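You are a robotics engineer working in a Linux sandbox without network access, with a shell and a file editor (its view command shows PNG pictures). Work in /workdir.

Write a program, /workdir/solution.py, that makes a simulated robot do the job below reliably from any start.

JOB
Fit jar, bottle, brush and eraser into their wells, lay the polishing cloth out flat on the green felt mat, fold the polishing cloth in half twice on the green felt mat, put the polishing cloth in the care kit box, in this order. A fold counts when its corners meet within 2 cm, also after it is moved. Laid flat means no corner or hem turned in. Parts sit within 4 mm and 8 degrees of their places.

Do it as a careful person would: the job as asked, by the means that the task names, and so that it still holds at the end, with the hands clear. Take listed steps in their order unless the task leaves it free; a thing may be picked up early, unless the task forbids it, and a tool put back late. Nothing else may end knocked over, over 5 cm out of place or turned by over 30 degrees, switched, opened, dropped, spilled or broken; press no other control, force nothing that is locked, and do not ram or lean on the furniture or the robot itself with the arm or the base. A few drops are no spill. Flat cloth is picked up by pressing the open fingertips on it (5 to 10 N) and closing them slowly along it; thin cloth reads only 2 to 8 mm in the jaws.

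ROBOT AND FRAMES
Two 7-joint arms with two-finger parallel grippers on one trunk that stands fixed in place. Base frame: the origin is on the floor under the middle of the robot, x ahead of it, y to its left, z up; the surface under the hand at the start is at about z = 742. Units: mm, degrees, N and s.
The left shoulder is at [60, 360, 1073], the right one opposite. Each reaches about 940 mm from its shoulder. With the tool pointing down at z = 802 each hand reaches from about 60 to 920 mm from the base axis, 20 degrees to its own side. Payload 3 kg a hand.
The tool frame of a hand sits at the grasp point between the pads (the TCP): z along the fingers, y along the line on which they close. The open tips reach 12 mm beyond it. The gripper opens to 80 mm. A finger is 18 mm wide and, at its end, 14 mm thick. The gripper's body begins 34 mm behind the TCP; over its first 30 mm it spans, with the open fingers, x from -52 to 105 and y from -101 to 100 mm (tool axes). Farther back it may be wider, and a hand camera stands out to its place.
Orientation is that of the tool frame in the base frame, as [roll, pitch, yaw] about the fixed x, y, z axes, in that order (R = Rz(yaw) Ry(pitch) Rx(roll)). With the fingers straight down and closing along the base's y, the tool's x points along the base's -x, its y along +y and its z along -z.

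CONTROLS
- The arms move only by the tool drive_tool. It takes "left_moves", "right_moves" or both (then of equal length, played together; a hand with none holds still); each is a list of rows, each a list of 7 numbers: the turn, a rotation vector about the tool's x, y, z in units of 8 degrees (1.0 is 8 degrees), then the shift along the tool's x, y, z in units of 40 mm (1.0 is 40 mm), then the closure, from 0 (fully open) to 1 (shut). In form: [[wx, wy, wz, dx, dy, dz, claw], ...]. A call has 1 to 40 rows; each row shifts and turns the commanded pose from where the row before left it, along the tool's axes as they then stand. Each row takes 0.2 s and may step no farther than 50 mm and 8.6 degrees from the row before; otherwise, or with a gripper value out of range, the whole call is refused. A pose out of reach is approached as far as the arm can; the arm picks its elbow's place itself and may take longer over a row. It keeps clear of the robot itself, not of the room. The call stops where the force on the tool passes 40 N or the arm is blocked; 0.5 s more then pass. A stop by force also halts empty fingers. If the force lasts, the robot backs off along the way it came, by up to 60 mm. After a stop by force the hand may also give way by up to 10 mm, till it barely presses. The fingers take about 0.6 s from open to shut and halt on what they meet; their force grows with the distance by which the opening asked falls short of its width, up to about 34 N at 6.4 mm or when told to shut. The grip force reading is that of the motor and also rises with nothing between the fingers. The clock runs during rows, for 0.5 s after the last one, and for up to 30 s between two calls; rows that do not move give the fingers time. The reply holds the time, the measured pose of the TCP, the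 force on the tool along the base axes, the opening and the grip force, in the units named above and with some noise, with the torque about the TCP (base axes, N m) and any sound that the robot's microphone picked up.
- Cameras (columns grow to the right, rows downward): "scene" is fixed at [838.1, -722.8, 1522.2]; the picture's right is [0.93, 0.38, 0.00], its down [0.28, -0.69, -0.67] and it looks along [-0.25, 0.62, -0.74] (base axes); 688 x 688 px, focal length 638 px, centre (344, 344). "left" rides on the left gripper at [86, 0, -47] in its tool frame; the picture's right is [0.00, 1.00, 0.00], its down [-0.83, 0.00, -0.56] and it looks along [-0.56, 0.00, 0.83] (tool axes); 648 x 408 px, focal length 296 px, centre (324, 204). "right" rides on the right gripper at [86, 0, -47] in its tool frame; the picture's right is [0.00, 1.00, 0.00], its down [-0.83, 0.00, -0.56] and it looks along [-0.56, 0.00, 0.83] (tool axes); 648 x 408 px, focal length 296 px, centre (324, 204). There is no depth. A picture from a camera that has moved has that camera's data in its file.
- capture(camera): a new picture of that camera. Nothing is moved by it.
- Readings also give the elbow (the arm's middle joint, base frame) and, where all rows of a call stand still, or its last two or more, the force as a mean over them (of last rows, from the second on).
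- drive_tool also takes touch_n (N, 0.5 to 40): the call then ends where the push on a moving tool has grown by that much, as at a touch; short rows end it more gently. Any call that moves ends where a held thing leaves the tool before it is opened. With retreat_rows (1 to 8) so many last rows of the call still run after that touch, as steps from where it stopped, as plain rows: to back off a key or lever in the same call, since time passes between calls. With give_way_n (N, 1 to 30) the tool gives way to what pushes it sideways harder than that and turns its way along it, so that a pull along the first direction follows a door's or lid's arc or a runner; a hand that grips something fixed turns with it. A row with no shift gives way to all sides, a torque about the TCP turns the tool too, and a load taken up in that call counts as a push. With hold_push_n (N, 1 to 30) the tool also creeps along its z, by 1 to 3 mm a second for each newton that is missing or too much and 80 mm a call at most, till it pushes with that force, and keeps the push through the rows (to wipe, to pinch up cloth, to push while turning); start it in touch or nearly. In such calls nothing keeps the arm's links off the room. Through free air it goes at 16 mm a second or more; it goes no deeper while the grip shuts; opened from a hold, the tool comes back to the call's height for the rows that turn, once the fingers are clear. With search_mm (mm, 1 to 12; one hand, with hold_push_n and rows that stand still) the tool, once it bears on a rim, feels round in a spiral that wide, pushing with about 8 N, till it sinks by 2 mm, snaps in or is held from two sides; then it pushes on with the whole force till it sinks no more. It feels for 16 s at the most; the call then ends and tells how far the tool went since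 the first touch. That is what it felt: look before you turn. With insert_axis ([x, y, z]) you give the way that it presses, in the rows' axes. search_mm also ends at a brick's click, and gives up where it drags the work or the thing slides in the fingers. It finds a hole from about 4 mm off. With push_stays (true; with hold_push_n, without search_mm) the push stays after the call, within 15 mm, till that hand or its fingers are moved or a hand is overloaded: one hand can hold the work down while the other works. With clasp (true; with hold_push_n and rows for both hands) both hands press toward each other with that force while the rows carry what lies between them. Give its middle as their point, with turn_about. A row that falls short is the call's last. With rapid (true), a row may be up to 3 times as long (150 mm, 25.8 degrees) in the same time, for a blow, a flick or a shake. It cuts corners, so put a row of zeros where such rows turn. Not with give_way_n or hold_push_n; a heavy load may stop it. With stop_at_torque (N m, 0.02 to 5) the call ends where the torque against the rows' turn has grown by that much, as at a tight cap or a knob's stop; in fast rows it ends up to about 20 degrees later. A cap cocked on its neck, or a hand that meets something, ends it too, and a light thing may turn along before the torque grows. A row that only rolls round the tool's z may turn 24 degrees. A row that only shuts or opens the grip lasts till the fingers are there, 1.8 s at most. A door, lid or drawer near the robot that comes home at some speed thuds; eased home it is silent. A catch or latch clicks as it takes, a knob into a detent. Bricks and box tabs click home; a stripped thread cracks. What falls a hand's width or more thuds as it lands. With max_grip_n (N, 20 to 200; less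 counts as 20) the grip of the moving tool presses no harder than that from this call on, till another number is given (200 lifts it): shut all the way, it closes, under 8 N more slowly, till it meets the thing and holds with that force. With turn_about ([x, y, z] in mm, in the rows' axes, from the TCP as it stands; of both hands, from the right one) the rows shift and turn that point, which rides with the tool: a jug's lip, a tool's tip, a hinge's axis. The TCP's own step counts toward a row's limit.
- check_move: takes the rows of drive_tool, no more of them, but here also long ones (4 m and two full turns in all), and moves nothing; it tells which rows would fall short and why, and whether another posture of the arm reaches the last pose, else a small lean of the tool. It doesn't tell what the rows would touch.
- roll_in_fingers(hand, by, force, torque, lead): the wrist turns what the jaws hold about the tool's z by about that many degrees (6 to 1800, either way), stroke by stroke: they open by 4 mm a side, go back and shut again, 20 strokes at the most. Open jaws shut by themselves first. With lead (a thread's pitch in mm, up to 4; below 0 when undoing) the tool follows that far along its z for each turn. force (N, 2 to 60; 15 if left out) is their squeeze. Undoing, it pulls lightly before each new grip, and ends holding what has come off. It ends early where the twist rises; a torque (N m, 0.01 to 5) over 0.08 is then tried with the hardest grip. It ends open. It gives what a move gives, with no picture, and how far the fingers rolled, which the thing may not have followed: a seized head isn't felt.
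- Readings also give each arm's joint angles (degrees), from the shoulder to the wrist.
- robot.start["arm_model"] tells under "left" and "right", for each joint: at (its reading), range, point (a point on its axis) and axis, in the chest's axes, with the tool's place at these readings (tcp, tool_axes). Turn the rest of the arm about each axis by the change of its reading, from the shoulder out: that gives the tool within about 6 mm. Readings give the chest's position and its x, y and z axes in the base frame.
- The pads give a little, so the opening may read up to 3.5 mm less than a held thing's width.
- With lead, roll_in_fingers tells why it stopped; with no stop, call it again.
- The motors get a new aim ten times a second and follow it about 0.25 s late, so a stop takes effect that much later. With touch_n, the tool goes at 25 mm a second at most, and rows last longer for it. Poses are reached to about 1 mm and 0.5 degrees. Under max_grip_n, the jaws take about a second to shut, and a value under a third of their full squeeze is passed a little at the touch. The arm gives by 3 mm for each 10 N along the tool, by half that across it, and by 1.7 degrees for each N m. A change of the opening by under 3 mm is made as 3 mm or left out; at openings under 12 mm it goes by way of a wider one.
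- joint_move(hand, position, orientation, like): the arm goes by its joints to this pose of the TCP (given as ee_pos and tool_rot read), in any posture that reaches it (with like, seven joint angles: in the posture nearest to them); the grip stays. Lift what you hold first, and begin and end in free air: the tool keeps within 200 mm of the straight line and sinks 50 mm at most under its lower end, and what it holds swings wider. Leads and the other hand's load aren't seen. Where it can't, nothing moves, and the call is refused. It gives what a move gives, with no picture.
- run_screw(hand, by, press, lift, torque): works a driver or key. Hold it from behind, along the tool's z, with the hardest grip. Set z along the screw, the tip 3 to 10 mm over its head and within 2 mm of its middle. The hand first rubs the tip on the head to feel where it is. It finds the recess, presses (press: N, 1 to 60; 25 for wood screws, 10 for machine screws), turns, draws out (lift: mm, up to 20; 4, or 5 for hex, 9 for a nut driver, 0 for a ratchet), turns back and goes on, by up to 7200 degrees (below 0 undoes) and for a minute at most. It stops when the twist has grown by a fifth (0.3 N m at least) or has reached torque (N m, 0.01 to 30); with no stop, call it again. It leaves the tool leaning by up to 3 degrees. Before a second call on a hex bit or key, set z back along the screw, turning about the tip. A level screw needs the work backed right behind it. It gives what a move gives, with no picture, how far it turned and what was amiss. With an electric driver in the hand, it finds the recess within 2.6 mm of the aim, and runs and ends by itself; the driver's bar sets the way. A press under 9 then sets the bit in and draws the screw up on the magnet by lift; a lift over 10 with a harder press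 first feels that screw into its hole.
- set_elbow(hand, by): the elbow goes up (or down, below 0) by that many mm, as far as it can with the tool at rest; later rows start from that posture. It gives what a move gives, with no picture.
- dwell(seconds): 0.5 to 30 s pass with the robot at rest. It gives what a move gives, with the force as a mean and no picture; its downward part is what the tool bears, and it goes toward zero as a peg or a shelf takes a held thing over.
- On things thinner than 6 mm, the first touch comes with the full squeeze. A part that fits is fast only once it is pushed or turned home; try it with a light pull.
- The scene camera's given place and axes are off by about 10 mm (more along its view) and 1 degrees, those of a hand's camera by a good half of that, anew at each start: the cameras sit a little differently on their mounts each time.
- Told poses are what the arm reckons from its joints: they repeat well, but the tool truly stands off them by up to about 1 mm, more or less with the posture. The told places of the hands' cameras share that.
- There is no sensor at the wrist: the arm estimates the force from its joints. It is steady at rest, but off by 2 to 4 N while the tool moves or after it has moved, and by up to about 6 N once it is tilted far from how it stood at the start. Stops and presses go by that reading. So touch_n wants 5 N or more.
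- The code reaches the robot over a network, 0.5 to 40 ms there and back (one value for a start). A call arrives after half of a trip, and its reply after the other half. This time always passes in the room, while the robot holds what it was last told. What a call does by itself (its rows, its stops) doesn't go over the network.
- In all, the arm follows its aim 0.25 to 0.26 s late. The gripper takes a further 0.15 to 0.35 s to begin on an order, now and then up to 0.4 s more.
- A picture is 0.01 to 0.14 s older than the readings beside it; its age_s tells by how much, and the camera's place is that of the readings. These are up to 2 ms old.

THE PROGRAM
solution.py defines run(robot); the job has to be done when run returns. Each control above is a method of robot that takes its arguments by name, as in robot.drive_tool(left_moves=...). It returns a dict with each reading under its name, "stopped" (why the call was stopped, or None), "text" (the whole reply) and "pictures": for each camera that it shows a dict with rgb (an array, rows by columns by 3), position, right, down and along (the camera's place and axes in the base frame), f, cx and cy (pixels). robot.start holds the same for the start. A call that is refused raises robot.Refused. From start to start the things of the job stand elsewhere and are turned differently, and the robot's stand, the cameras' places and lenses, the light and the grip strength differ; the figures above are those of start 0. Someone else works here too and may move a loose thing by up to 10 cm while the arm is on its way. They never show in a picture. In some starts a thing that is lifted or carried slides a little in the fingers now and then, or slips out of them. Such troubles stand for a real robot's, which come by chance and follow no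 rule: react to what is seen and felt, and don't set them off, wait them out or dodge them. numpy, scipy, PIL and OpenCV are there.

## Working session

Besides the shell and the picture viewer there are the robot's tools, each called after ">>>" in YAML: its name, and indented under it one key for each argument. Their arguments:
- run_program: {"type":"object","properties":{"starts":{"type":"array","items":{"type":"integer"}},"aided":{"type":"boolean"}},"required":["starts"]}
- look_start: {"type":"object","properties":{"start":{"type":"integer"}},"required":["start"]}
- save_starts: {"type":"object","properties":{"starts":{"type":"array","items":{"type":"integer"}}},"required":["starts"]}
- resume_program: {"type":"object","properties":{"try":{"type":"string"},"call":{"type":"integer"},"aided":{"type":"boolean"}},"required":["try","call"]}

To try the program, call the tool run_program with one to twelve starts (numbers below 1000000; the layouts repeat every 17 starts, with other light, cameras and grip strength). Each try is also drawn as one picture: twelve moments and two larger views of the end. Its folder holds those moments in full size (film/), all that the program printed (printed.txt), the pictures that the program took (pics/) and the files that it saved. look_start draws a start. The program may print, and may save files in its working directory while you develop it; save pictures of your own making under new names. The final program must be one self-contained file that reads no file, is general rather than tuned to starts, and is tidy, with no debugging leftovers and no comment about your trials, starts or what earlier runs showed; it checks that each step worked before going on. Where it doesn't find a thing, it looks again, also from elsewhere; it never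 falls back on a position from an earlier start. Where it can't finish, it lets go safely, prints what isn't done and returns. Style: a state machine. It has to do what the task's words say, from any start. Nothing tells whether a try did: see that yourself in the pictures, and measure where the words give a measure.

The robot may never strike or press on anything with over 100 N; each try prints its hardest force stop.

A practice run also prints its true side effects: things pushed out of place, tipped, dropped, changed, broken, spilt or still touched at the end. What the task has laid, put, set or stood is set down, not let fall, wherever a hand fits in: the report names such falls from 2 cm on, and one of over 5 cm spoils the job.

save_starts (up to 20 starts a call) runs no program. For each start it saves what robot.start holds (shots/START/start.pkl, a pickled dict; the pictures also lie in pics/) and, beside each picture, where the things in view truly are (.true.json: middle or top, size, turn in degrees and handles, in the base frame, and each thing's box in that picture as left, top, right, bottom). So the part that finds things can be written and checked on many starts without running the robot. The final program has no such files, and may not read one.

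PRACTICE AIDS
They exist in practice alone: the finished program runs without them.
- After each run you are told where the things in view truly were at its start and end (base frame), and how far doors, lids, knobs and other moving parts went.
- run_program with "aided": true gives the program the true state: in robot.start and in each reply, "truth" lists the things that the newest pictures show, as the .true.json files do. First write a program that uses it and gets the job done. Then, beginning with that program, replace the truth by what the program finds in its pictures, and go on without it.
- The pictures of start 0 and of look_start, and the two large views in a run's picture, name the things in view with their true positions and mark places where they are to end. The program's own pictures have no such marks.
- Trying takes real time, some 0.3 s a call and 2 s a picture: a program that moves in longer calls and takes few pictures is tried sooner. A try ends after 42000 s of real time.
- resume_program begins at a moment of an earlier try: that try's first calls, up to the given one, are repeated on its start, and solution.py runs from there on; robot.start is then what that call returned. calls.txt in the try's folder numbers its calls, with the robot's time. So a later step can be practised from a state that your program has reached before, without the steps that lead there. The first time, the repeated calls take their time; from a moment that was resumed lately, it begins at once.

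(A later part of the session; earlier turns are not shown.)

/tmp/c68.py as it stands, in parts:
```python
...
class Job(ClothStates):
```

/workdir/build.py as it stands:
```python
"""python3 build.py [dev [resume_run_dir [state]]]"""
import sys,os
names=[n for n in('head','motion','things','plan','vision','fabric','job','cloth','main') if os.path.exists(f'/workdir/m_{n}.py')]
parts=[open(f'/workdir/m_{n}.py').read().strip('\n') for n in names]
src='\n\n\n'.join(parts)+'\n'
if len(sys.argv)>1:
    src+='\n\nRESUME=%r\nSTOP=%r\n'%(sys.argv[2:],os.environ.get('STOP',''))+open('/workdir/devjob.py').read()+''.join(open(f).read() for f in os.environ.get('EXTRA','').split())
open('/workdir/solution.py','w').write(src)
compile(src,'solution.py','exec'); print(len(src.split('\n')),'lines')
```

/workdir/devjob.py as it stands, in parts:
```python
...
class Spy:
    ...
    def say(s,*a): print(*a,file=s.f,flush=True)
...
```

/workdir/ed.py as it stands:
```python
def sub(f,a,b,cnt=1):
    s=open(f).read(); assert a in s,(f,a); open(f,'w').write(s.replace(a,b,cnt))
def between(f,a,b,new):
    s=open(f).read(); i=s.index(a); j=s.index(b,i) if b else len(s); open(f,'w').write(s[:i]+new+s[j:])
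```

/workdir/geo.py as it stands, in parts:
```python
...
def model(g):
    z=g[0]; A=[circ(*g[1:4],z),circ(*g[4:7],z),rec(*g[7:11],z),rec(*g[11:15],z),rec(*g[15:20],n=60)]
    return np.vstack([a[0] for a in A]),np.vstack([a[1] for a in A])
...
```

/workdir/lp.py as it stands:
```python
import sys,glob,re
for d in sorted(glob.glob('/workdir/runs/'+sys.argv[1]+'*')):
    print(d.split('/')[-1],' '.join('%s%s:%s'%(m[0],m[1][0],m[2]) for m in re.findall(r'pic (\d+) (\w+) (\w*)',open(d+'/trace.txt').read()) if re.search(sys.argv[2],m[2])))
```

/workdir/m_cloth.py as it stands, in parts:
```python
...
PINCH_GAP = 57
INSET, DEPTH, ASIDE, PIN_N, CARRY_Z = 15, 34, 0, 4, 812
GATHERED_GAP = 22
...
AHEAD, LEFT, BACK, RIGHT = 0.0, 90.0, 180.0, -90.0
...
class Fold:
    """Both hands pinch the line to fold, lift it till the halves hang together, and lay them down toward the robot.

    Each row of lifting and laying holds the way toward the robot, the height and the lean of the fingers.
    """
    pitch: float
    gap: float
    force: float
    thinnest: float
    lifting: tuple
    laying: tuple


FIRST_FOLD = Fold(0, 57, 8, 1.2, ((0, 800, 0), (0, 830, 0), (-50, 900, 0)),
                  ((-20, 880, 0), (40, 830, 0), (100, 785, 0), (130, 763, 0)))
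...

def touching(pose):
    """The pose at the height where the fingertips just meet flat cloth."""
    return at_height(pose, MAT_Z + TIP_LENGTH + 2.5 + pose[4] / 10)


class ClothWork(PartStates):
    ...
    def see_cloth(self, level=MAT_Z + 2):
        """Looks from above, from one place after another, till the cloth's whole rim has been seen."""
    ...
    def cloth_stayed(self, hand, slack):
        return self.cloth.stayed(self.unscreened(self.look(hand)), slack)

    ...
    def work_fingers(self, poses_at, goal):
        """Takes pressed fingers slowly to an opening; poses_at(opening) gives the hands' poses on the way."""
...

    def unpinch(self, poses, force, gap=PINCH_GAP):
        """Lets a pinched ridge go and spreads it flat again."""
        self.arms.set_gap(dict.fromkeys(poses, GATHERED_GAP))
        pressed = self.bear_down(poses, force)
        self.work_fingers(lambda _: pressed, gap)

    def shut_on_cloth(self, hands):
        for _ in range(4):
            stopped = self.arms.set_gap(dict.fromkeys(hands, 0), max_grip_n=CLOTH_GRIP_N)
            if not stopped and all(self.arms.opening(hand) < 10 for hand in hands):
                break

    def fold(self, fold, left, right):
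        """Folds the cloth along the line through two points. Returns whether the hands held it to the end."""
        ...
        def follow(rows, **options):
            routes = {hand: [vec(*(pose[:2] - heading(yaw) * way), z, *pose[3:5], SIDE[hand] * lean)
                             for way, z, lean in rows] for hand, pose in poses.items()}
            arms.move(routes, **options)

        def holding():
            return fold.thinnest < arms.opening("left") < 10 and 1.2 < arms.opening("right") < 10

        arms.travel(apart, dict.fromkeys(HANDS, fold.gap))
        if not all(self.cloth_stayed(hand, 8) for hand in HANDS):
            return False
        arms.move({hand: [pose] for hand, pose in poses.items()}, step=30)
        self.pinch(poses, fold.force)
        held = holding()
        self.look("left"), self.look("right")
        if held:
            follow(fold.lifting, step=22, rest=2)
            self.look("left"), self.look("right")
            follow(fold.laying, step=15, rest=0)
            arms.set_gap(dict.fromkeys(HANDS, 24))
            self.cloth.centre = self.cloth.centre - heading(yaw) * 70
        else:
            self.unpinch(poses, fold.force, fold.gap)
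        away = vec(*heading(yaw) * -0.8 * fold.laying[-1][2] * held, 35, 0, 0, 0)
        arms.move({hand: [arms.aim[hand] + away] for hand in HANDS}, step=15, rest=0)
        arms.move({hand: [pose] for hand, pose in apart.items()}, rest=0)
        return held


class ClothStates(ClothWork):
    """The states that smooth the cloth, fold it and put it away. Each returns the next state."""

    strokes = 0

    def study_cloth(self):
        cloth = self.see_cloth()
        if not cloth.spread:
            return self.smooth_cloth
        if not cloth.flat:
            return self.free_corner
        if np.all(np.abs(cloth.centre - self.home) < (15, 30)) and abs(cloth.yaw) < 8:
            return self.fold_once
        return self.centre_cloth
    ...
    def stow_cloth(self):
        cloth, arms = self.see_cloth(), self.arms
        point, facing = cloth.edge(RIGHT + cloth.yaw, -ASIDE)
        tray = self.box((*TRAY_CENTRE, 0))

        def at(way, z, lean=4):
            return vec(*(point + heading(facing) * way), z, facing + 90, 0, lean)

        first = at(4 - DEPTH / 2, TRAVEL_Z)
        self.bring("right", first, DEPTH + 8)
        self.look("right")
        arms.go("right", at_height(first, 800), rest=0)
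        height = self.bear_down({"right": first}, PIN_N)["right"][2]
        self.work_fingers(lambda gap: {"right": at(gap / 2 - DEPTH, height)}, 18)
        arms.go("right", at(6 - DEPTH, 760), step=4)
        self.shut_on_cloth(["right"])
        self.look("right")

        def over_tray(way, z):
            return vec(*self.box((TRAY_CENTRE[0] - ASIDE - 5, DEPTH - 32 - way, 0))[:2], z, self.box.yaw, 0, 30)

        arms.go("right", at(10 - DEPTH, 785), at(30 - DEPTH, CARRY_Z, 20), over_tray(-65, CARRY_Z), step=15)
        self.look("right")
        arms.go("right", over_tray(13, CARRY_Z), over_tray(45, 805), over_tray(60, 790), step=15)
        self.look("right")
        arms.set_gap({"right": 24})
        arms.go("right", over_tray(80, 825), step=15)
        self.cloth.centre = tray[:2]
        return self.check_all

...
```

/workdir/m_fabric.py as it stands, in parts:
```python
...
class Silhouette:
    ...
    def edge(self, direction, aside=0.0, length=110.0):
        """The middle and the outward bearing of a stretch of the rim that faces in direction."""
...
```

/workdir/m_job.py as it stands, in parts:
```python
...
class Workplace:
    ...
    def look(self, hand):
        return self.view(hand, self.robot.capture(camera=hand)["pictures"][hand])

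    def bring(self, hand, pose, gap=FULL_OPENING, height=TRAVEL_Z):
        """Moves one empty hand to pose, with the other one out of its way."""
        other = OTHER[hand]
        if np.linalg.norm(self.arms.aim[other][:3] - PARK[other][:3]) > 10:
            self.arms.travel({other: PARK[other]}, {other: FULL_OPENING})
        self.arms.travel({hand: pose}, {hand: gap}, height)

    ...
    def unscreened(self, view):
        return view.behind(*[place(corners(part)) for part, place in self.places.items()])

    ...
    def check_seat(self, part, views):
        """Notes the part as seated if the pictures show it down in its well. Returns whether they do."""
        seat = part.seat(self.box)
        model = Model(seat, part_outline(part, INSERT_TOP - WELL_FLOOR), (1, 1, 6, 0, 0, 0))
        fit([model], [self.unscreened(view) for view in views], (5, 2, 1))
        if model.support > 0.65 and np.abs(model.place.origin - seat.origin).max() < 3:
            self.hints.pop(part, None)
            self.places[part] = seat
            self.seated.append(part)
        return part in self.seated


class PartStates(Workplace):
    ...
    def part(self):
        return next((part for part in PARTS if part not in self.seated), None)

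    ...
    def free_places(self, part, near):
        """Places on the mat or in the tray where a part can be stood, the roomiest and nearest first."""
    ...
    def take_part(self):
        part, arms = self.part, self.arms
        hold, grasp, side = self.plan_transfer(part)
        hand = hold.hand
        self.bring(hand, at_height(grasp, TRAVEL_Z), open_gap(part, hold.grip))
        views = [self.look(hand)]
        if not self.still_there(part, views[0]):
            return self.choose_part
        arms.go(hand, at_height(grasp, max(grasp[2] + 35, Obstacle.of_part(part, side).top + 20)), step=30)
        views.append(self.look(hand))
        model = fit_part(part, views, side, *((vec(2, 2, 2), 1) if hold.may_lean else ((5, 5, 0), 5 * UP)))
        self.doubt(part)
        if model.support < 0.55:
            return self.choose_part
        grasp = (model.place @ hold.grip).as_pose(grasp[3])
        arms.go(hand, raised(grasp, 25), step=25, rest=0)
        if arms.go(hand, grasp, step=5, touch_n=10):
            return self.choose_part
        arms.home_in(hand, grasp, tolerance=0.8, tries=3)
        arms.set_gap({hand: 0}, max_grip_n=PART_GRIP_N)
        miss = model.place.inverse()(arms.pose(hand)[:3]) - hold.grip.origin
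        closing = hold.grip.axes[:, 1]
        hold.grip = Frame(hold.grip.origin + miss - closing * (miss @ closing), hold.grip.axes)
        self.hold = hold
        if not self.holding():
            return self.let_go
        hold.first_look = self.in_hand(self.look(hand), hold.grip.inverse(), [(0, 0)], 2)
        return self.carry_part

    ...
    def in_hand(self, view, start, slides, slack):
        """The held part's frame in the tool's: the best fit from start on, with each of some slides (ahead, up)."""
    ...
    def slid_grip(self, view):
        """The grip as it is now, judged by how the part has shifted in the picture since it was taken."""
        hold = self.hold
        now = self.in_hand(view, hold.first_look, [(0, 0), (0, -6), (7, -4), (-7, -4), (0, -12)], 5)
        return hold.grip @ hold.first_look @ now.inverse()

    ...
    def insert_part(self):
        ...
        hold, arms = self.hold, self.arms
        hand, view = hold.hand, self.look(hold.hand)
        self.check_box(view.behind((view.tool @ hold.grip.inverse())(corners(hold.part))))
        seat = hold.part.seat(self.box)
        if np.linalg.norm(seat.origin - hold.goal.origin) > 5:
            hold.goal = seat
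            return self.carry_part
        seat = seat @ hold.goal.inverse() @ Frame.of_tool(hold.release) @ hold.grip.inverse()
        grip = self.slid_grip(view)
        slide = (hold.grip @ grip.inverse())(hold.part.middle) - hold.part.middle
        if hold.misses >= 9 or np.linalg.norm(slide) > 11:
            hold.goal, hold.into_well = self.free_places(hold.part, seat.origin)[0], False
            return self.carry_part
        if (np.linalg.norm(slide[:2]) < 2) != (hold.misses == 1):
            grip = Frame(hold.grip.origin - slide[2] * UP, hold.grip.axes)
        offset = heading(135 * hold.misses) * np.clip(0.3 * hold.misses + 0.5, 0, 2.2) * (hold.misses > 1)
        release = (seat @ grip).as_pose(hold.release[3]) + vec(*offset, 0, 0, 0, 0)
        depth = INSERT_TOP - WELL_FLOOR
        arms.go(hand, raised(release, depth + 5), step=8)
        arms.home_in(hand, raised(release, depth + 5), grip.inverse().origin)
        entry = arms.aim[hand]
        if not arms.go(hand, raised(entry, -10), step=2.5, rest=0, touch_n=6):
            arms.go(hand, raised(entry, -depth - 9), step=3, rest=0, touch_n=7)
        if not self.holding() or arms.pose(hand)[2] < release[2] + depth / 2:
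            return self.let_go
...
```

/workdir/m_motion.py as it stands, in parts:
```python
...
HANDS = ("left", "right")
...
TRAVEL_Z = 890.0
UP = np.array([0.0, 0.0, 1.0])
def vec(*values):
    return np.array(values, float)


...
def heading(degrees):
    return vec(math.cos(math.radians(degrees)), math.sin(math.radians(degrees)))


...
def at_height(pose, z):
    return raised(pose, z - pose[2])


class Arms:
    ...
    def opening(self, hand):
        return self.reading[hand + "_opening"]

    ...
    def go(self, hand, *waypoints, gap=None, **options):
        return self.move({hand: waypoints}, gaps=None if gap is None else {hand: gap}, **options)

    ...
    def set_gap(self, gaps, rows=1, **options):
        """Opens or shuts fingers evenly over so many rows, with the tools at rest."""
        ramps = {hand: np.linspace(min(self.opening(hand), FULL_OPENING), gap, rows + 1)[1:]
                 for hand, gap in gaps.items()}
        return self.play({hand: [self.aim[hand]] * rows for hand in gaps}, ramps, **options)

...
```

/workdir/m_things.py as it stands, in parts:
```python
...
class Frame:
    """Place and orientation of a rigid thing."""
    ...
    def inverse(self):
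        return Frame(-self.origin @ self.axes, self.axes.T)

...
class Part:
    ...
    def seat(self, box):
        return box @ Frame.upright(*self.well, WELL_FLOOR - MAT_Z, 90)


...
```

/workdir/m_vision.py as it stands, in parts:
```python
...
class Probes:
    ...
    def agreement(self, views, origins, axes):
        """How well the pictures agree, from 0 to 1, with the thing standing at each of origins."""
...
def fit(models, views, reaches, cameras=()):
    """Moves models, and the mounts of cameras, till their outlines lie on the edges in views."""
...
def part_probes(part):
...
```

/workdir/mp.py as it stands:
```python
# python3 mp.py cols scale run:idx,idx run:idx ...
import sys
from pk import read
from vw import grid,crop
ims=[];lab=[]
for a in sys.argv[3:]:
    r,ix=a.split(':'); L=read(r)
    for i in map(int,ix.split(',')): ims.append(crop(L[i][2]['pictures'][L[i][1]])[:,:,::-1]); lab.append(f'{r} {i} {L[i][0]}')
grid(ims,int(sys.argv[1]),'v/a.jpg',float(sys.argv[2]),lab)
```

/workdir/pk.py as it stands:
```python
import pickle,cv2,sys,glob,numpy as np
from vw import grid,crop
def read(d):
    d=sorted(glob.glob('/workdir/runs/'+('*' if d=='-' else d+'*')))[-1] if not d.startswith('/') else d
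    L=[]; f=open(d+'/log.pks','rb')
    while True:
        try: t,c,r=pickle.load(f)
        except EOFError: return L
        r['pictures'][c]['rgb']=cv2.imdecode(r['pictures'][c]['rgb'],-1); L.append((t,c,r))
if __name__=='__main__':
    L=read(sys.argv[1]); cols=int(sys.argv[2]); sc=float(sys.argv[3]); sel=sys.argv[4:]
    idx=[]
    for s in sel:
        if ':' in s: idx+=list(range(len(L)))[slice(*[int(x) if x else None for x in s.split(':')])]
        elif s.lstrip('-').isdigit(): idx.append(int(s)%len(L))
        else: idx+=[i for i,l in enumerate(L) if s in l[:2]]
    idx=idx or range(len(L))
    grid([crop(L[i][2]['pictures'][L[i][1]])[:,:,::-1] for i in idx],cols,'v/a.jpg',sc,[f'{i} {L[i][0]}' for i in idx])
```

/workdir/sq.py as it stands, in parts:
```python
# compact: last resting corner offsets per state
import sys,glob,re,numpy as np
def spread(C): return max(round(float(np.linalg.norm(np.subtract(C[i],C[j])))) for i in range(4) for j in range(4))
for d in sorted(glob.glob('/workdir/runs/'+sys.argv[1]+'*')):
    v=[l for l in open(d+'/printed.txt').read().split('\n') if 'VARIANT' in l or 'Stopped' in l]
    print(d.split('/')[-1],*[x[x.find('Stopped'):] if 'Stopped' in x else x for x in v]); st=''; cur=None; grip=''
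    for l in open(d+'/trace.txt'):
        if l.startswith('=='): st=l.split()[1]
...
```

View /workdir/v/a.jpg

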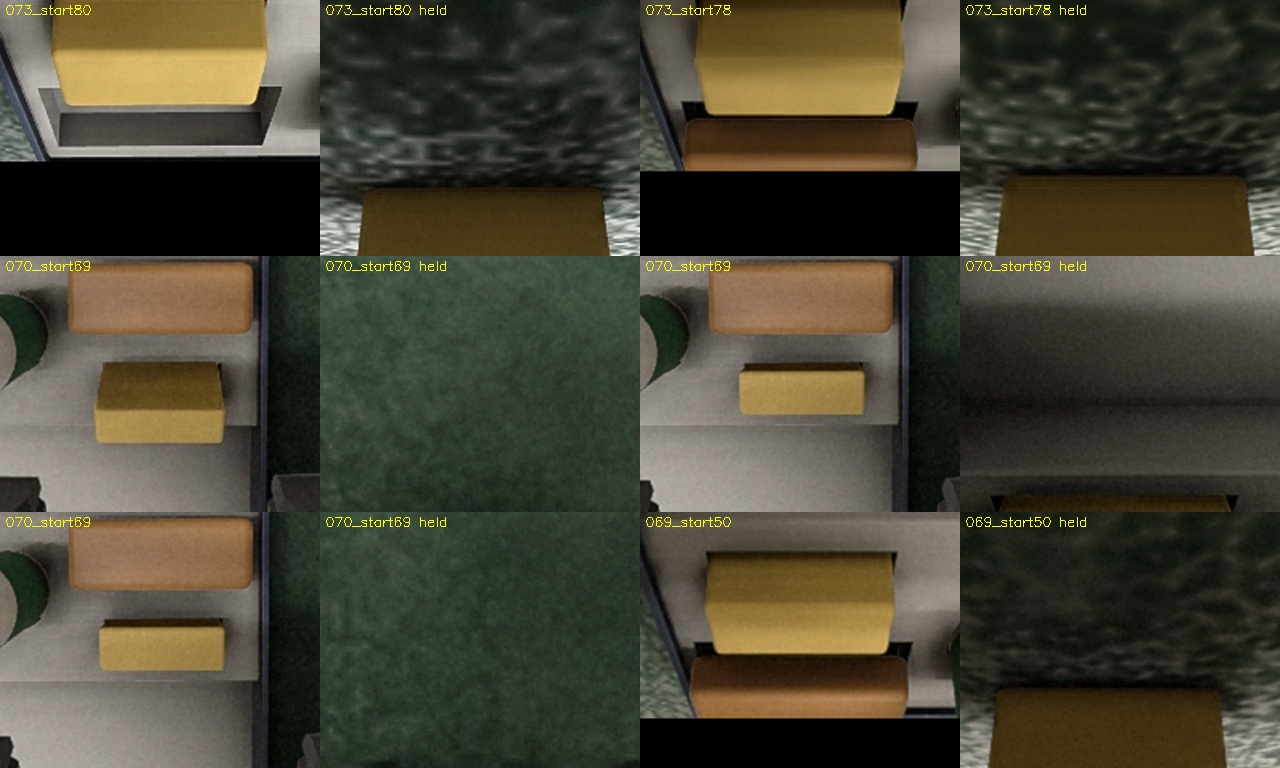

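```bash
cd /workdir && python3 - <<'E'
from ed import sub, between
f='m_job.py'
sub(f,'''        fit([model], [self.unscreened(view) for view in views], (5, 2, 1))
        if model.support > 0.65 and np.abs(model.place.origin - seat.origin).max() < 3:
''','''        views = [self.unscreened(view) for view in views]
        fit([model], views, (5, 2, 1))
        coloured = part_probes(part).agreement(views, seat.origin[None], seat.axes)[0] > 0.1
        if coloured and model.support > 0.65 and np.abs(model.place.origin - seat.origin).max() < 3:
''')
sub(f,'''        hold.first_look = self.in_hand(self.look(hand), hold.grip.inverse(), [(0, 0)], 2)
''','''        if part.round:
            hold.first_look = self.in_hand(self.look(hand), hold.grip.inverse(), [(0, 0)], 2)
''')
sub(f,'''        grip = self.slid_grip(view)
        slide = (hold.grip @ grip.inverse())(hold.part.middle) - hold.part.middle
        if hold.misses >= 9 or np.linalg.norm(slide) > 11:
            hold.goal, hold.into_well = self.free_places(hold.part, seat.origin)[0], False
            return self.carry_part
        if (np.linalg.norm(slide[:2]) < 2) != (hold.misses == 1):
            grip = Frame(hold.grip.origin - slide[2] * UP, hold.grip.axes)
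        offset = heading(135 * hold.misses) * np.clip(0.3 * hold.misses + 0.5, 0, 2.2) * (hold.misses > 1)
''','''        grip = self.slid_grip(view) if hold.part.round else hold.grip
        slide = (hold.grip @ grip.inverse())(hold.part.middle) - hold.part.middle
        sunk_grip = Frame(hold.grip.origin - slide[2] * UP, hold.grip.axes)
        if hold.misses >= 6 or np.linalg.norm(slide) > 11:
            hold.grip, hold.goal, hold.into_well = sunk_grip, self.free_places(hold.part, seat.origin)[0], False
            return self.carry_part
        if (np.linalg.norm(slide[:2]) < 2) != (hold.misses == 1):
            grip = sunk_grip
        offset = heading(135 * hold.misses) * min(0.4 * hold.misses + 0.5, 2.2) * (hold.misses > hold.part.round)
''')
E
python3 sq.py 073 | head -90
```

```text
073_start73 VARIANT 15 lay 1 iron first
   fold_twice  MAX 17 3,-1 6,-5 -3,1 -7,4 z 770 3.4 2.9
   ironed      MAX 41 17,-5 -4,-4 -21,9 9,0 z 768
   tapped      MAX 39 16,-4 -4,-4 -22,9 10,0 z 768
   stow_cloth  MAX 40 4,16 4,-4 -8,-22 0,10 z 767
   check_all   MAX 49 4,13 7,5 -10,-30 -1,13 z 783 2.1
073_start74 VARIANT 15 lay 2 iron first
   fold_twice  MAX 14 6,-4 3,-2 -2,7 -7,0 z 777 3.2 2.2
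   ironed      MAX 17 9,-1 1,-7 -7,3 -2,5 z 768
   tapped      MAX 15 8,1 1,-8 -7,3 -2,5 z 768
   stow_cloth  MAX 16 -2,8 8,3 -2,-8 -4,-3 z 769
   check_all   MAX 22 -4,8 10,8 -1,-9 -6,-6 z 770 2.2
073_start75 VARIANT 17 lay 0 iron first
   fold_twice  MAX 16 0,-2 6,-6 -3,2 -4,5 z 777 3.7 3.0
   ironed      MAX 40 17,0 -8,-8 -23,2 14,6 z 775
   tapped      MAX 37 15,0 -7,-8 -22,2 14,6 z 776
   stow_cloth  MAX 38 -1,15 9,-7 -1,-23 -6,14 z 765
   check_all   MAX 40 -6,12 10,-9 -2,-21 -4,19 z 775 4.4
073_start76 VARIANT 17 lay 1 iron first
   fold_twice  MAX 14 -1,1 6,-1 3,-3 -7,2 z 786 3.6 2.2
   ironed      MAX 11 4,3 2,-5 -4,-3 -2,4 z 779
   tapped      MAX 10 2,4 0,-5 -4,-2 0,3 z 780
   stow_cloth  MAX  9 -4,2 4,1 2,-4 -1,0 z 780
   check_all   MAX 37 3,7 7,5 -14,-22 5,10 z 790 4.6
073_start77 VARIANT 17 lay 2 iron first Stopped: no hand can take the eraser
073_start78 VARIANT 15 lay 0 tap first
   fold_twice  MAX 13 0,-2 4,-3 2,2 -6,3 z 782 3.4 3.5
   tapped      MAX 10 1,-2 2,-4 0,2 -4,4 z 777
   ironed      MAX 49 12,-4 10,-14 -28,16 6,1 z 768
   stow_cloth  MAX 50 3,12 13,12 -14,-30 -1,7 z 767
   check_all   MAX 59 2,11 17,11 -16,-32 -4,11 z 778 2.2
073_start79 VARIANT 15 lay 1 tap first Stopped: the second fold is not neat
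073_start80 VARIANT 15 lay 2 tap first
   fold_twice  MAX 13 4,-2 5,-3 -3,3 -6,1 z 779 3.4 2.9
   tapped      MAX 10 3,-1 4,-4 -3,3 -3,1 z 778
   ironed      MAX 23 9,2 1,-10 -14,2 3,4 z 765
   stow_cloth  MAX 23 -3,9 10,3 -2,-14 -4,3 z 766
   check_all   MAX 23 -3,9 10,3 -2,-14 -5,3 z 767 0.0
073_start81 VARIANT 17 lay 0 tap first
   fold_twice  MAX 24 1,1 9,-5 2,1 -13,3 z 788 4.0 2.5
   tapped      MAX 22 2,2 8,-6 2,0 -11,4 z 789
   ironed      MAX 19 10,-2 -1,-2 -8,3 0,2 z 786
   stow_cloth  MAX 19 0,10 2,0 -3,-8 0,0 z 786
   check_all   MAX 51 6,15 7,8 -15,-30 2,6 z 785 2.2
073_start82 VARIANT 17 lay 1 tap first
073_start83 VARIANT 17 lay 2 tap first
   fold_twice  MAX 25 1,-2 9,4 -1,11 -8,-13 z 780 3.6 2.7
   tapped      MAX 25 1,-2 7,4 0,10 -8,-12 z 780
   ironed      MAX 14 0,1 6,-2 0,6 -7,-4 z 769
   stow_cloth  MAX 14 0,0 0,6 -6,-2 6,-6 z 768
   check_all   MAX 14 0,3 0,3 -6,-5 6,0 z 776 6.3
073_start84 VARIANT 15 lay 0 iron first
   fold_twice  MAX 17 2,0 7,-4 0,2 -8,2 z 775 3.4 3.1
   ironed      MAX 28 11,5 3,-14 -17,2 2,7 z 765
   tapped      MAX 26 9,6 3,-15 -16,1 3,7 z 765
   stow_cloth  MAX 26 -7,8 14,6 0,-16 -7,2 z 767
   check_all   MAX 37 -13,6 18,-4 3,-18 -7,17 z 774 4.5
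```

```bash
cd /workdir && for r in 069 070 071 072; do python3 sq.py $r | grep -B3 check_all | grep -v '^--'; done | head -80
```

```text
069_start49 VARIANT 18 24 42 0
   fold_twice  MAX 28 1,2 12,-8 1,0 -13,4 z 778 5.6 2.2
   stow_cloth  MAX 28 -3,1 8,11 -1,1 -5,-13 z 775
   check_all   MAX 29 -5,6 16,8 -3,-8 -9,-6 z 775 4.2
069_start50 VARIANT 18 20 52 0
   fold_twice  MAX 21 -3,-4 4,-6 2,15 -4,-5 z 784 3.2 3.7
   stow_cloth  MAX 22 4,-2 6,4 -16,2 5,-4 z 778
   check_all   MAX 25 4,0 10,0 -15,-3 2,4 z 786 4.8
069_start52 VARIANT 18 20 42 12
   fold_twice  MAX 36 2,-16 14,6 -4,20 -10,-11 z 784 4.7 2.1
   stow_cloth  MAX 36 16,0 -7,14 -20,-2 12,-12 z 777
   check_all   MAX 46 16,9 -4,13 -22,-16 8,-6 z 785 2.3
069_start53 VARIANT 18 24 52 12
   fold_twice  MAX 30 3,-10 11,8 -3,14 -12,-12 z 777 6.7 2.2
   stow_cloth  MAX 30 10,3 -8,11 -14,-3 12,-11 z 768
   check_all   MAX 29 10,4 -4,10 -14,-12 8,-2 z 777 4.8
069_start54 VARIANT 21 20 32 0
   fold_twice  MAX 17 -1,-1 9,-3 -1,6 -7,-2 z 781 3.5 3.2
   stow_cloth  MAX 16 1,-2 2,8 -6,0 2,-6 z 779
   check_all   MAX  9 0,0 2,4 -3,-3 1,0 z 770 5.4
069_start56 VARIANT 21 20 52 0
   fold_twice  MAX 22 -4,-2 6,4 4,8 -7,-10 z 791 4.9 3.2
   stow_cloth  MAX 19 1,-4 -4,6 -6,4 9,-6 z 787
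   check_all   MAX 13 2,0 -3,0 -5,-2 5,2 z 774 5.7
069_start57 VARIANT 11 24 32 12
   fold_twice  MAX 33 10,-7 12,-3 -16,14 -4,-4 z 787 3.4 2.1
   stow_cloth  MAX 33 7,9 4,10 -16,-15 4,-5 z 783
   check_all   MAX 34 4,11 6,11 -11,-18 2,-3 z 787 2.3
069_start59 VARIANT 11 24 52 12
   fold_twice  MAX 33 8,-6 15,-8 -8,16 -14,-2 z 791 3.7 2.2
   stow_cloth  MAX 34 8,6 11,13 -18,-5 0,-14 z 787
   check_all   MAX 35 6,9 12,10 -16,-12 -2,-7 z 790 3.6
070_start61 VARIANT 15 42 57
   fold_twice  MAX 14 2,-3 5,-2 -1,3 -7,3 z 775 3.6 3.1
   stow_cloth  MAX 15 2,2 2,6 -3,-1 -2,-7 z 773
   check_all   MAX 13 -2,2 2,4 2,-8 -4,2 z 774 6.6
070_start62 VARIANT 13 52 57
   fold_twice  MAX 21 3,-1 7,-7 1,3 -10,5 z 781 3.2 3.5
   stow_cloth  MAX 22 1,2 7,7 -4,1 -5,-11 z 772
   check_all   MAX 53 4,12 14,12 -16,-31 -1,8 z 782 4.1
070_start63 VARIANT 15 32 57
   fold_twice  MAX 14 0,-6 5,2 -1,8 -3,-4 z 793 3.5 2.7
   stow_cloth  MAX 10 4,-1 -2,5 -4,0 2,-4 z 785
   check_all   MAX  8 2,0 0,2 -3,-4 1,0 z 780 4.7
070_start64 VARIANT 13 42 57
   fold_twice  MAX 23 2,0 6,-8 4,4 -12,5 z 781 3.2 2.9
   stow_cloth  MAX 23 0,0 8,8 -4,4 -4,-12 z 780
   check_all   MAX 17 -1,2 9,2 -7,-2 -2,-2 z 792 8.6
070_start66 VARIANT 13 32 76
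   fold_twice  MAX 31 8,-4 15,-6 -7,8 -15,3 z 767 3.9 5.4
   stow_cloth  MAX 32 4,8 8,14 -8,-8 -4,-16 z 765
   check_all   MAX 36 4,13 10,13 -10,-16 -4,-10 z 780 2.1
070_start68 VARIANT 13 52 76
   fold_twice  MAX 34 7,3 13,-17 -7,8 -13,5 z 774 4.4 4.0
   stow_cloth  MAX 34 -3,6 16,14 -8,-8 -4,-12 z 773
   check_all   MAX 33 -2,8 18,10 -8,-11 -6,-8 z 782 3.6
070_start69 VARIANT 15 32 76
   fold_twice  MAX 58 4,-13 13,10 -9,30 -8,-28 z 789 4.2 3.5
   stow_cloth  MAX 56 12,2 -9,12 -29,-3 27,-10 z 787
   check_all   MAX 61 13,0 -10,6 -32,-2 29,-5 z 780 3.5
070_start70 VARIANT 13 42 76
   fold_twice  MAX 52 16,-10 17,-15 -24,17 -8,7 z 778 3.8 3.2
   stow_cloth  MAX 53 12,14 17,15 -21,-22 -7,-7 z 778
   check_all   MAX 77 12,20 18,20 -25,-44 -5,4 z 780 2.6
070_start71 VARIANT 15 52 76
   fold_twice  MAX 32 7,-2 15,-6 -14,8 -7,0 z 767 9.8 4.5
   stow_cloth  MAX 33 2,7 6,15 -8,-15 1,-7 z 767
   check_all   MAX 45 4,11 7,14 -14,-26 4,2 z 772 4.5
070_start72 VARIANT 13 32 57
   fold_twice  MAX 25 2,-2 12,-8 -2,10 -12,0 z 780 3.2 3.2
   stow_cloth  MAX 26 0,2 8,12 -9,-3 0,-12 z 780
   check_all   MAX 20 -3,3 13,4 -5,-5 -5,-3 z 788 6.1
```

```bash
cd /workdir && grep -l ASIDE runs/*/solution.py 2>/dev/null | head -3; ls runs/073_start80 | grep -v snap_; ls *.py | tr '\n' ' '; grep -h VARIANT runs/06[0-8]*/printed.txt | cut -c1-60 | sort | uniq -c | head -40; ls *.md *.txt 2>/dev/null
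```

```text
runs/069_start49/solution.py
runs/069_start50/solution.py
runs/069_start51/solution.py
calls.txt
film
film.png
log.pks
pics
printed.txt
solution.py
trace.txt
build.py dev.py dev_drop.py devjob.py ed.py geo.py lib0.py lp.py m_cloth.py m_fabric.py m_head.py m_job.py m_main.py m_motion.py m_plan.py m_things.py m_vision.py mont.py mp.py mz.py pk.py rect.py s1.py s2.py sm.py solution.py sq.py t1.py t10.py t11.py t12.py t13.py t14.py t15.py t16.py t2.py t3.py t4.py t5.py t6.py t7.py t8.py t9.py t_plan.py tl.py tv.py tv2.py tv3.py tv4.py vw.py x1.py x2.py x3.py zm.py old_cloth1.txt
```

```bash
cd /workdir && python3 lp.py 070_start6[1234] 'stow|turn_packet|check_all'; python3 lp.py 073_start76 'stow|turn_packet|check_all'
```

```text
070_start61 54r:turn_packet 55r:stow_cloth 56r:stow_cloth 57r:stow_cloth 58r:stow_cloth 59r:stow_cloth 60r:check_all
070_start62 69r:turn_packet 70r:stow_cloth 71r:stow_cloth 72r:stow_cloth 73r:stow_cloth 74r:stow_cloth 75r:check_all
070_start63 55r:turn_packet 56r:stow_cloth 57r:stow_cloth 58r:stow_cloth 59r:stow_cloth 60r:stow_cloth 61r:check_all
070_start64 54r:turn_packet 55r:stow_cloth 56r:stow_cloth 57r:stow_cloth 58r:stow_cloth 59r:stow_cloth 60r:check_all
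073_start76 58r:turn_packet 59r:stow_cloth 60r:stow_cloth 61r:stow_cloth 62r:stow_cloth 63r:stow_cloth 64r:check_all
```

```bash
cd /workdir && python3 mp.py 3 0.75 070_start61:55,56,57,58,59,60 070_start62:70,71,72,73,74,75; grep -h -A3 "^N=" runs/069_start49/solution.py | head
```

```text
N=int(os.getcwd().split('start')[-1])%12
FIRST_INSET=(18,18,18,18,18,18,21,21,21,11,11,11)[N]
INSET=(20,24)[N%2]
DEPTH=(32,42,52)[N%3]
```

View /workdir/v/a.jpg

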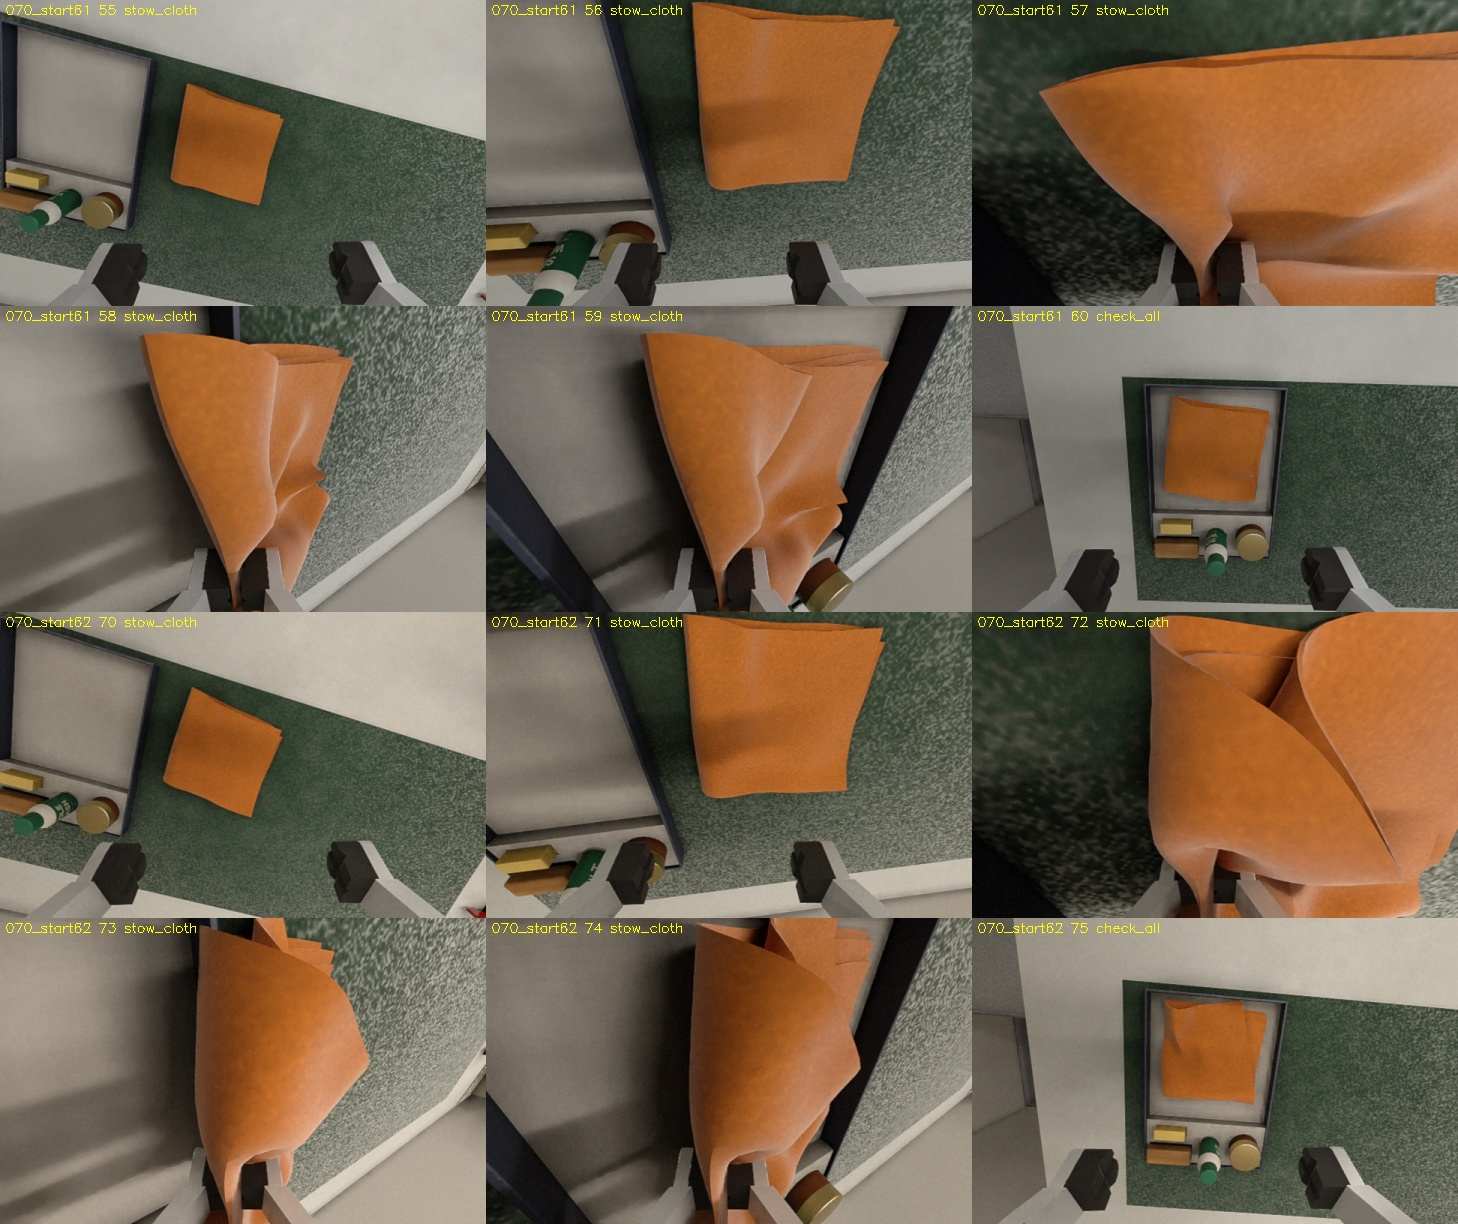

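```bash
cd /workdir && python3 s2.py 069 070_start6[1-4] 070_start72 073; grep -A12 "^N=" runs/069_start49/solution.py
```

```text
069 49 inset bot 17.7 top 23.0 along bot -2.6 top  3.6 F 29 26 yaw  -2 | 5.6 2.2 | 28 1,2 12,-8 1,0 -13,4
069 50 inset bot 16.6 top 21.9 along bot -2.5 top  5.1 F 26 26 yaw  -1 | 14.5 2.2 | 312 
069 51 inset bot 18.7 top 23.1 along bot -1.2 top  4.8 F 29 26 yaw  -1 | 14.1 2.2 | 309 
069 52 inset bot 17.2 top 21.7 along bot -1.1 top  4.4 F 28 28 yaw  -1 | 4.7 2.1 | 36 2,-16 14,6 -4,20 -10,-11
069 53 inset bot 18.7 top 22.1 along bot  0.1 top  5.7 F 28 26 yaw  -1 | 6.7 2.2 | 30 3,-10 11,8 -3,14 -12,-12
069 54 inset bot 15.8 top 20.8 along bot -1.5 top  2.1 F 30 28 yaw  -2 | 2.4 2.7 | 307 
069 56 inset bot 13.9 top 21.4 along bot  0.1 top  4.1 F 27 22 yaw  -0 | 4.9 3.2 | 22 -4,-2 6,4 4,8 -7,-10
069 57 inset bot 19.6 top 24.0 along bot  1.0 top  6.1 F 26 27 yaw  -1 | 3.4 2.1 | 33 10,-7 12,-3 -16,14 -4,-4
069 58 inset bot 15.3 top 21.6 along bot -4.0 top  4.6 F 28 26 yaw  -1 | 2.3 2.2 | 312 
069 59 inset bot 16.4 top 22.3 along bot  1.0 top  6.1 F 25 24 yaw  -1 | 3.7 2.2 | 33 8,-6 15,-8 -8,16 -14,-2
069 60 inset bot 17.5 top 21.4 along bot  0.0 top  6.6 F 27 28 yaw  -1 | 13.3 2.3 | 310 
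070 61 inset bot 10.5 top 14.9 along bot  0.2 top  3.8 F 26 31 yaw  -1 | 3.6 3.1 | 14 2,-3 5,-2 -1,3 -7,3
070 62 inset bot 11.4 top 15.2 along bot -2.4 top  4.3 F 26 29 yaw  -2 | 3.2 3.5 | 21 3,-1 7,-7 1,3 -10,5
070 63 inset bot 10.8 top 15.3 along bot -1.3 top  2.8 F 28 26 yaw  -1 | 3.5 2.7 | 14 0,-6 5,2 -1,8 -3,-4
070 64 inset bot  7.2 top 11.2 along bot  0.5 top  4.5 F 27 25 yaw  -1 | 3.2 2.9 | 23 2,0 6,-8 4,4 -12,5
070 72 inset bot 10.2 top 12.5 along bot -2.5 top  2.6 F 32 28 yaw  -1 | 3.2 3.2 | 25 2,-2 12,-8 -2,10 -12,0
073 73 inset bot 12.0 top 15.4 along bot  0.2 top  5.7 F 27 26 yaw  -1 | 3.4 2.9 | 17 3,-1 6,-5 -3,1 -7,4
073 74 inset bot 10.3 top 14.1 along bot -0.4 top  3.8 F 29 26 yaw  -3 | 3.2 2.2 | 14 6,-4 3,-2 -2,7 -7,0
073 75 inset bot 12.9 top 16.7 along bot  1.1 top  5.3 F 26 27 yaw  -2 | 3.7 3.0 | 16 0,-2 6,-6 -3,2 -4,5
073 76 inset bot 11.2 top 14.6 along bot  1.4 top  4.0 F 23 24 yaw  -1 | 3.6 2.2 | 14 -1,1 6,-1 3,-3 -7,2
073 78 inset bot 12.4 top 15.8 along bot -0.0 top  4.5 F 25 28 yaw  -1 | 3.4 3.5 | 13 0,-2 4,-3 2,2 -6,3
073 79 inset bot 11.4 top 16.1 along bot -3.6 top  3.6 F 31 23 yaw  -7 | 2.7 2.4 | 162 
073 80 inset bot 12.6 top 14.9 along bot -1.9 top  3.2 F 24 28 yaw  -2 | 3.4 2.9 | 13 4,-2 5,-3 -3,3 -6,1
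073 81 inset bot 12.6 top 16.0 along bot -1.1 top  3.9 F 28 25 yaw  -1 | 4.0 2.5 | 24 1,1 9,-5 2,1 -13,3
073 82 inset bot 12.1 top 17.5 along bot -1.9 top  4.2 F 27 30 yaw  -1 | 2.4 2.1 | 289 
073 83 inset bot 13.4 top 16.8 along bot -0.7 top  5.9 F 27 23 yaw  -1 | 3.6 2.7 | 25 1,-2 9,4 -1,11 -8,-13
073 84 inset bot 12.7 top 15.6 along bot -1.3 top  3.8 F 25 22 yaw  -1 | 3.4 3.1 | 17 2,0 7,-4 0,2 -8,2
N=int(os.getcwd().split('start')[-1])%12
FIRST_INSET=(18,18,18,18,18,18,21,21,21,11,11,11)[N]
INSET=(20,24)[N%2]
DEPTH=(32,42,52)[N%3]
ASIDE=(0,12)[N//3%2]
print('VARIANT',FIRST_INSET,INSET,DEPTH,ASIDE)
```

```bash
cd /workdir && python3 - <<'E'
from ed import sub, between
f='m_cloth.py'
sub(f,"INSET, DEPTH, ASIDE, PIN_N, CARRY_Z = 15, 34, 0, 4, 812","INSET, DEPTH, ASIDE, PIN_N, CARRY_Z = 15, 38, 0, 4, 812")
sub(f,'''    pitch: float
    gap: float
    force: float
    thinnest: float
    lifting: tuple
    laying: tuple
''','''    pitch: float
    force: float
    thinnest: float
    lifting: tuple
    laying: tuple
    trailing: tuple = ()
''')
between(f,"FIRST_FOLD = ","def touching",'''FIRST_FOLD = Fold(0, 8, 1.2, ((0, 800, 0), (0, 830, 0), (-50, 900, 0)),
                  ((-20, 880, 0), (40, 830, 0), (100, 785, 0), (130, 763, 0)))
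SECOND_FOLD = Fold(20, 25, 2.95, ((0, 800, 0), (0, 860, 0), (-45, 898, 4), (-95, 906, 10)),
                   ((-85, 885, 12), (-25, 877, 24), (35, 855, 38), (85, 832, 47), (135, 811, 50)))


''')
sub(f,"def unpinch(self, poses, force, gap=PINCH_GAP):","def unpinch(self, poses, force):")
sub(f,"self.work_fingers(lambda _: pressed, gap)","self.work_fingers(lambda _: pressed, PINCH_GAP)")
sub(f,"dict.fromkeys(HANDS, fold.gap)","dict.fromkeys(HANDS, PINCH_GAP)")
sub(f,"self.unpinch(poses, fold.force, fold.gap)","self.unpinch(poses, fold.force)")
sub(f,'''            follow(fold.laying, step=15, rest=0)
            arms.set_gap(dict.fromkeys(HANDS, 24))
''','''            follow(fold.laying, step=15, rest=0)
            if fold.trailing:
                arms.set_gap({"left": 24})
                poses["left"] = poses["left"] + vec(*heading(yaw + 90) * 45, 0, 0, 0, 0)
                follow(fold.laying[-1:], step=15, rest=0)
                self.look("left"), self.look("right")
                follow(fold.trailing, step=15, rest=0)
            arms.set_gap(dict.fromkeys(HANDS, 24))
''')
sub(f,'''        self.look("right")
        arms.go("right", at_height(first, 800), rest=0)
''','''        if not self.cloth_stayed("right", 8):
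            return self.stow_cloth
        arms.go("right", at_height(first, 800), rest=0)
''')
sub(f,'''        self.shut_on_cloth(["right"])
        self.look("right")
''','''        self.shut_on_cloth(["right"])
        self.look("right")
        self.thin_pinches += 1
        if arms.opening("right") < 4.6 and self.thin_pinches < 3:
            arms.set_gap({"right": 30})
            return self.stow_cloth
''')
sub(f,"    strokes = 0\n","    strokes = 0\n    thin_pinches = 0\n")
E
cat > x3.py <<'E'

N=int(os.getcwd().split('start')[-1])%12
if N%2: FIRST_FOLD=Fold(0,8,1.2,((0,800,0),(0,830,0),(-50,900,6)),((-20,880,12),(40,842,26),(90,814,36),(125,796,40)))
LIFT=((0,800,0),(0,860,0),(-45,898,4),(-125,906,10))
F3=(N//2)%3
if F3==1: SECOND_FOLD=Fold(20,25,2.95,LIFT,((-115,885,12),(-55,877,24),(5,855,38),(55,832,47),(85,820,49)),((140,811,50),))
if F3==2: SECOND_FOLD=Fold(20,25,2.95,LIFT,((-115,885,12),(-55,877,26),(5,858,44),(55,840,55),(100,826,60)),((140,822,60),))
TAP=(-9,-16)[N//6]
ASIDE=(0,25)[(N+N//6)%2]
print('VARIANT f1lean',N%2,'f2',F3,'tap',TAP,'aside',ASIDE)
def tap(self):
    cloth=self.cloth; point,facing=cloth.edge(AHEAD+cloth.yaw,15,100); yaw=facing
    at=lambda way,z: vec(*(point+heading(facing)*(way+9)),z,yaw,0,0)
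    self.bring('right',at(14,TRAVEL_Z))
    self.arms.go('right',at(14,775),rest=0)
    self.arms.go('right',at(14,755),step=8)
    self.arms.go('right',at(TAP,755),step=5)
    self.look('right')
    self.arms.go('right',at(5,755),at(5,800),step=12,rest=0)
    SPY.tag='tapped'; SPY.say('== tapped (after call 0)'); self.see_cloth()
_tp=Job.turn_packet
def turn_packet(self):
    tap(self)
    SPY.tag='turn_packet'; SPY.say('== turn_packet (after call 0)')
    return _tp(self)
Job.turn_packet=turn_packet
E
EXTRA=x3.py python3 build.py dev
```

```text
1760 lines
```

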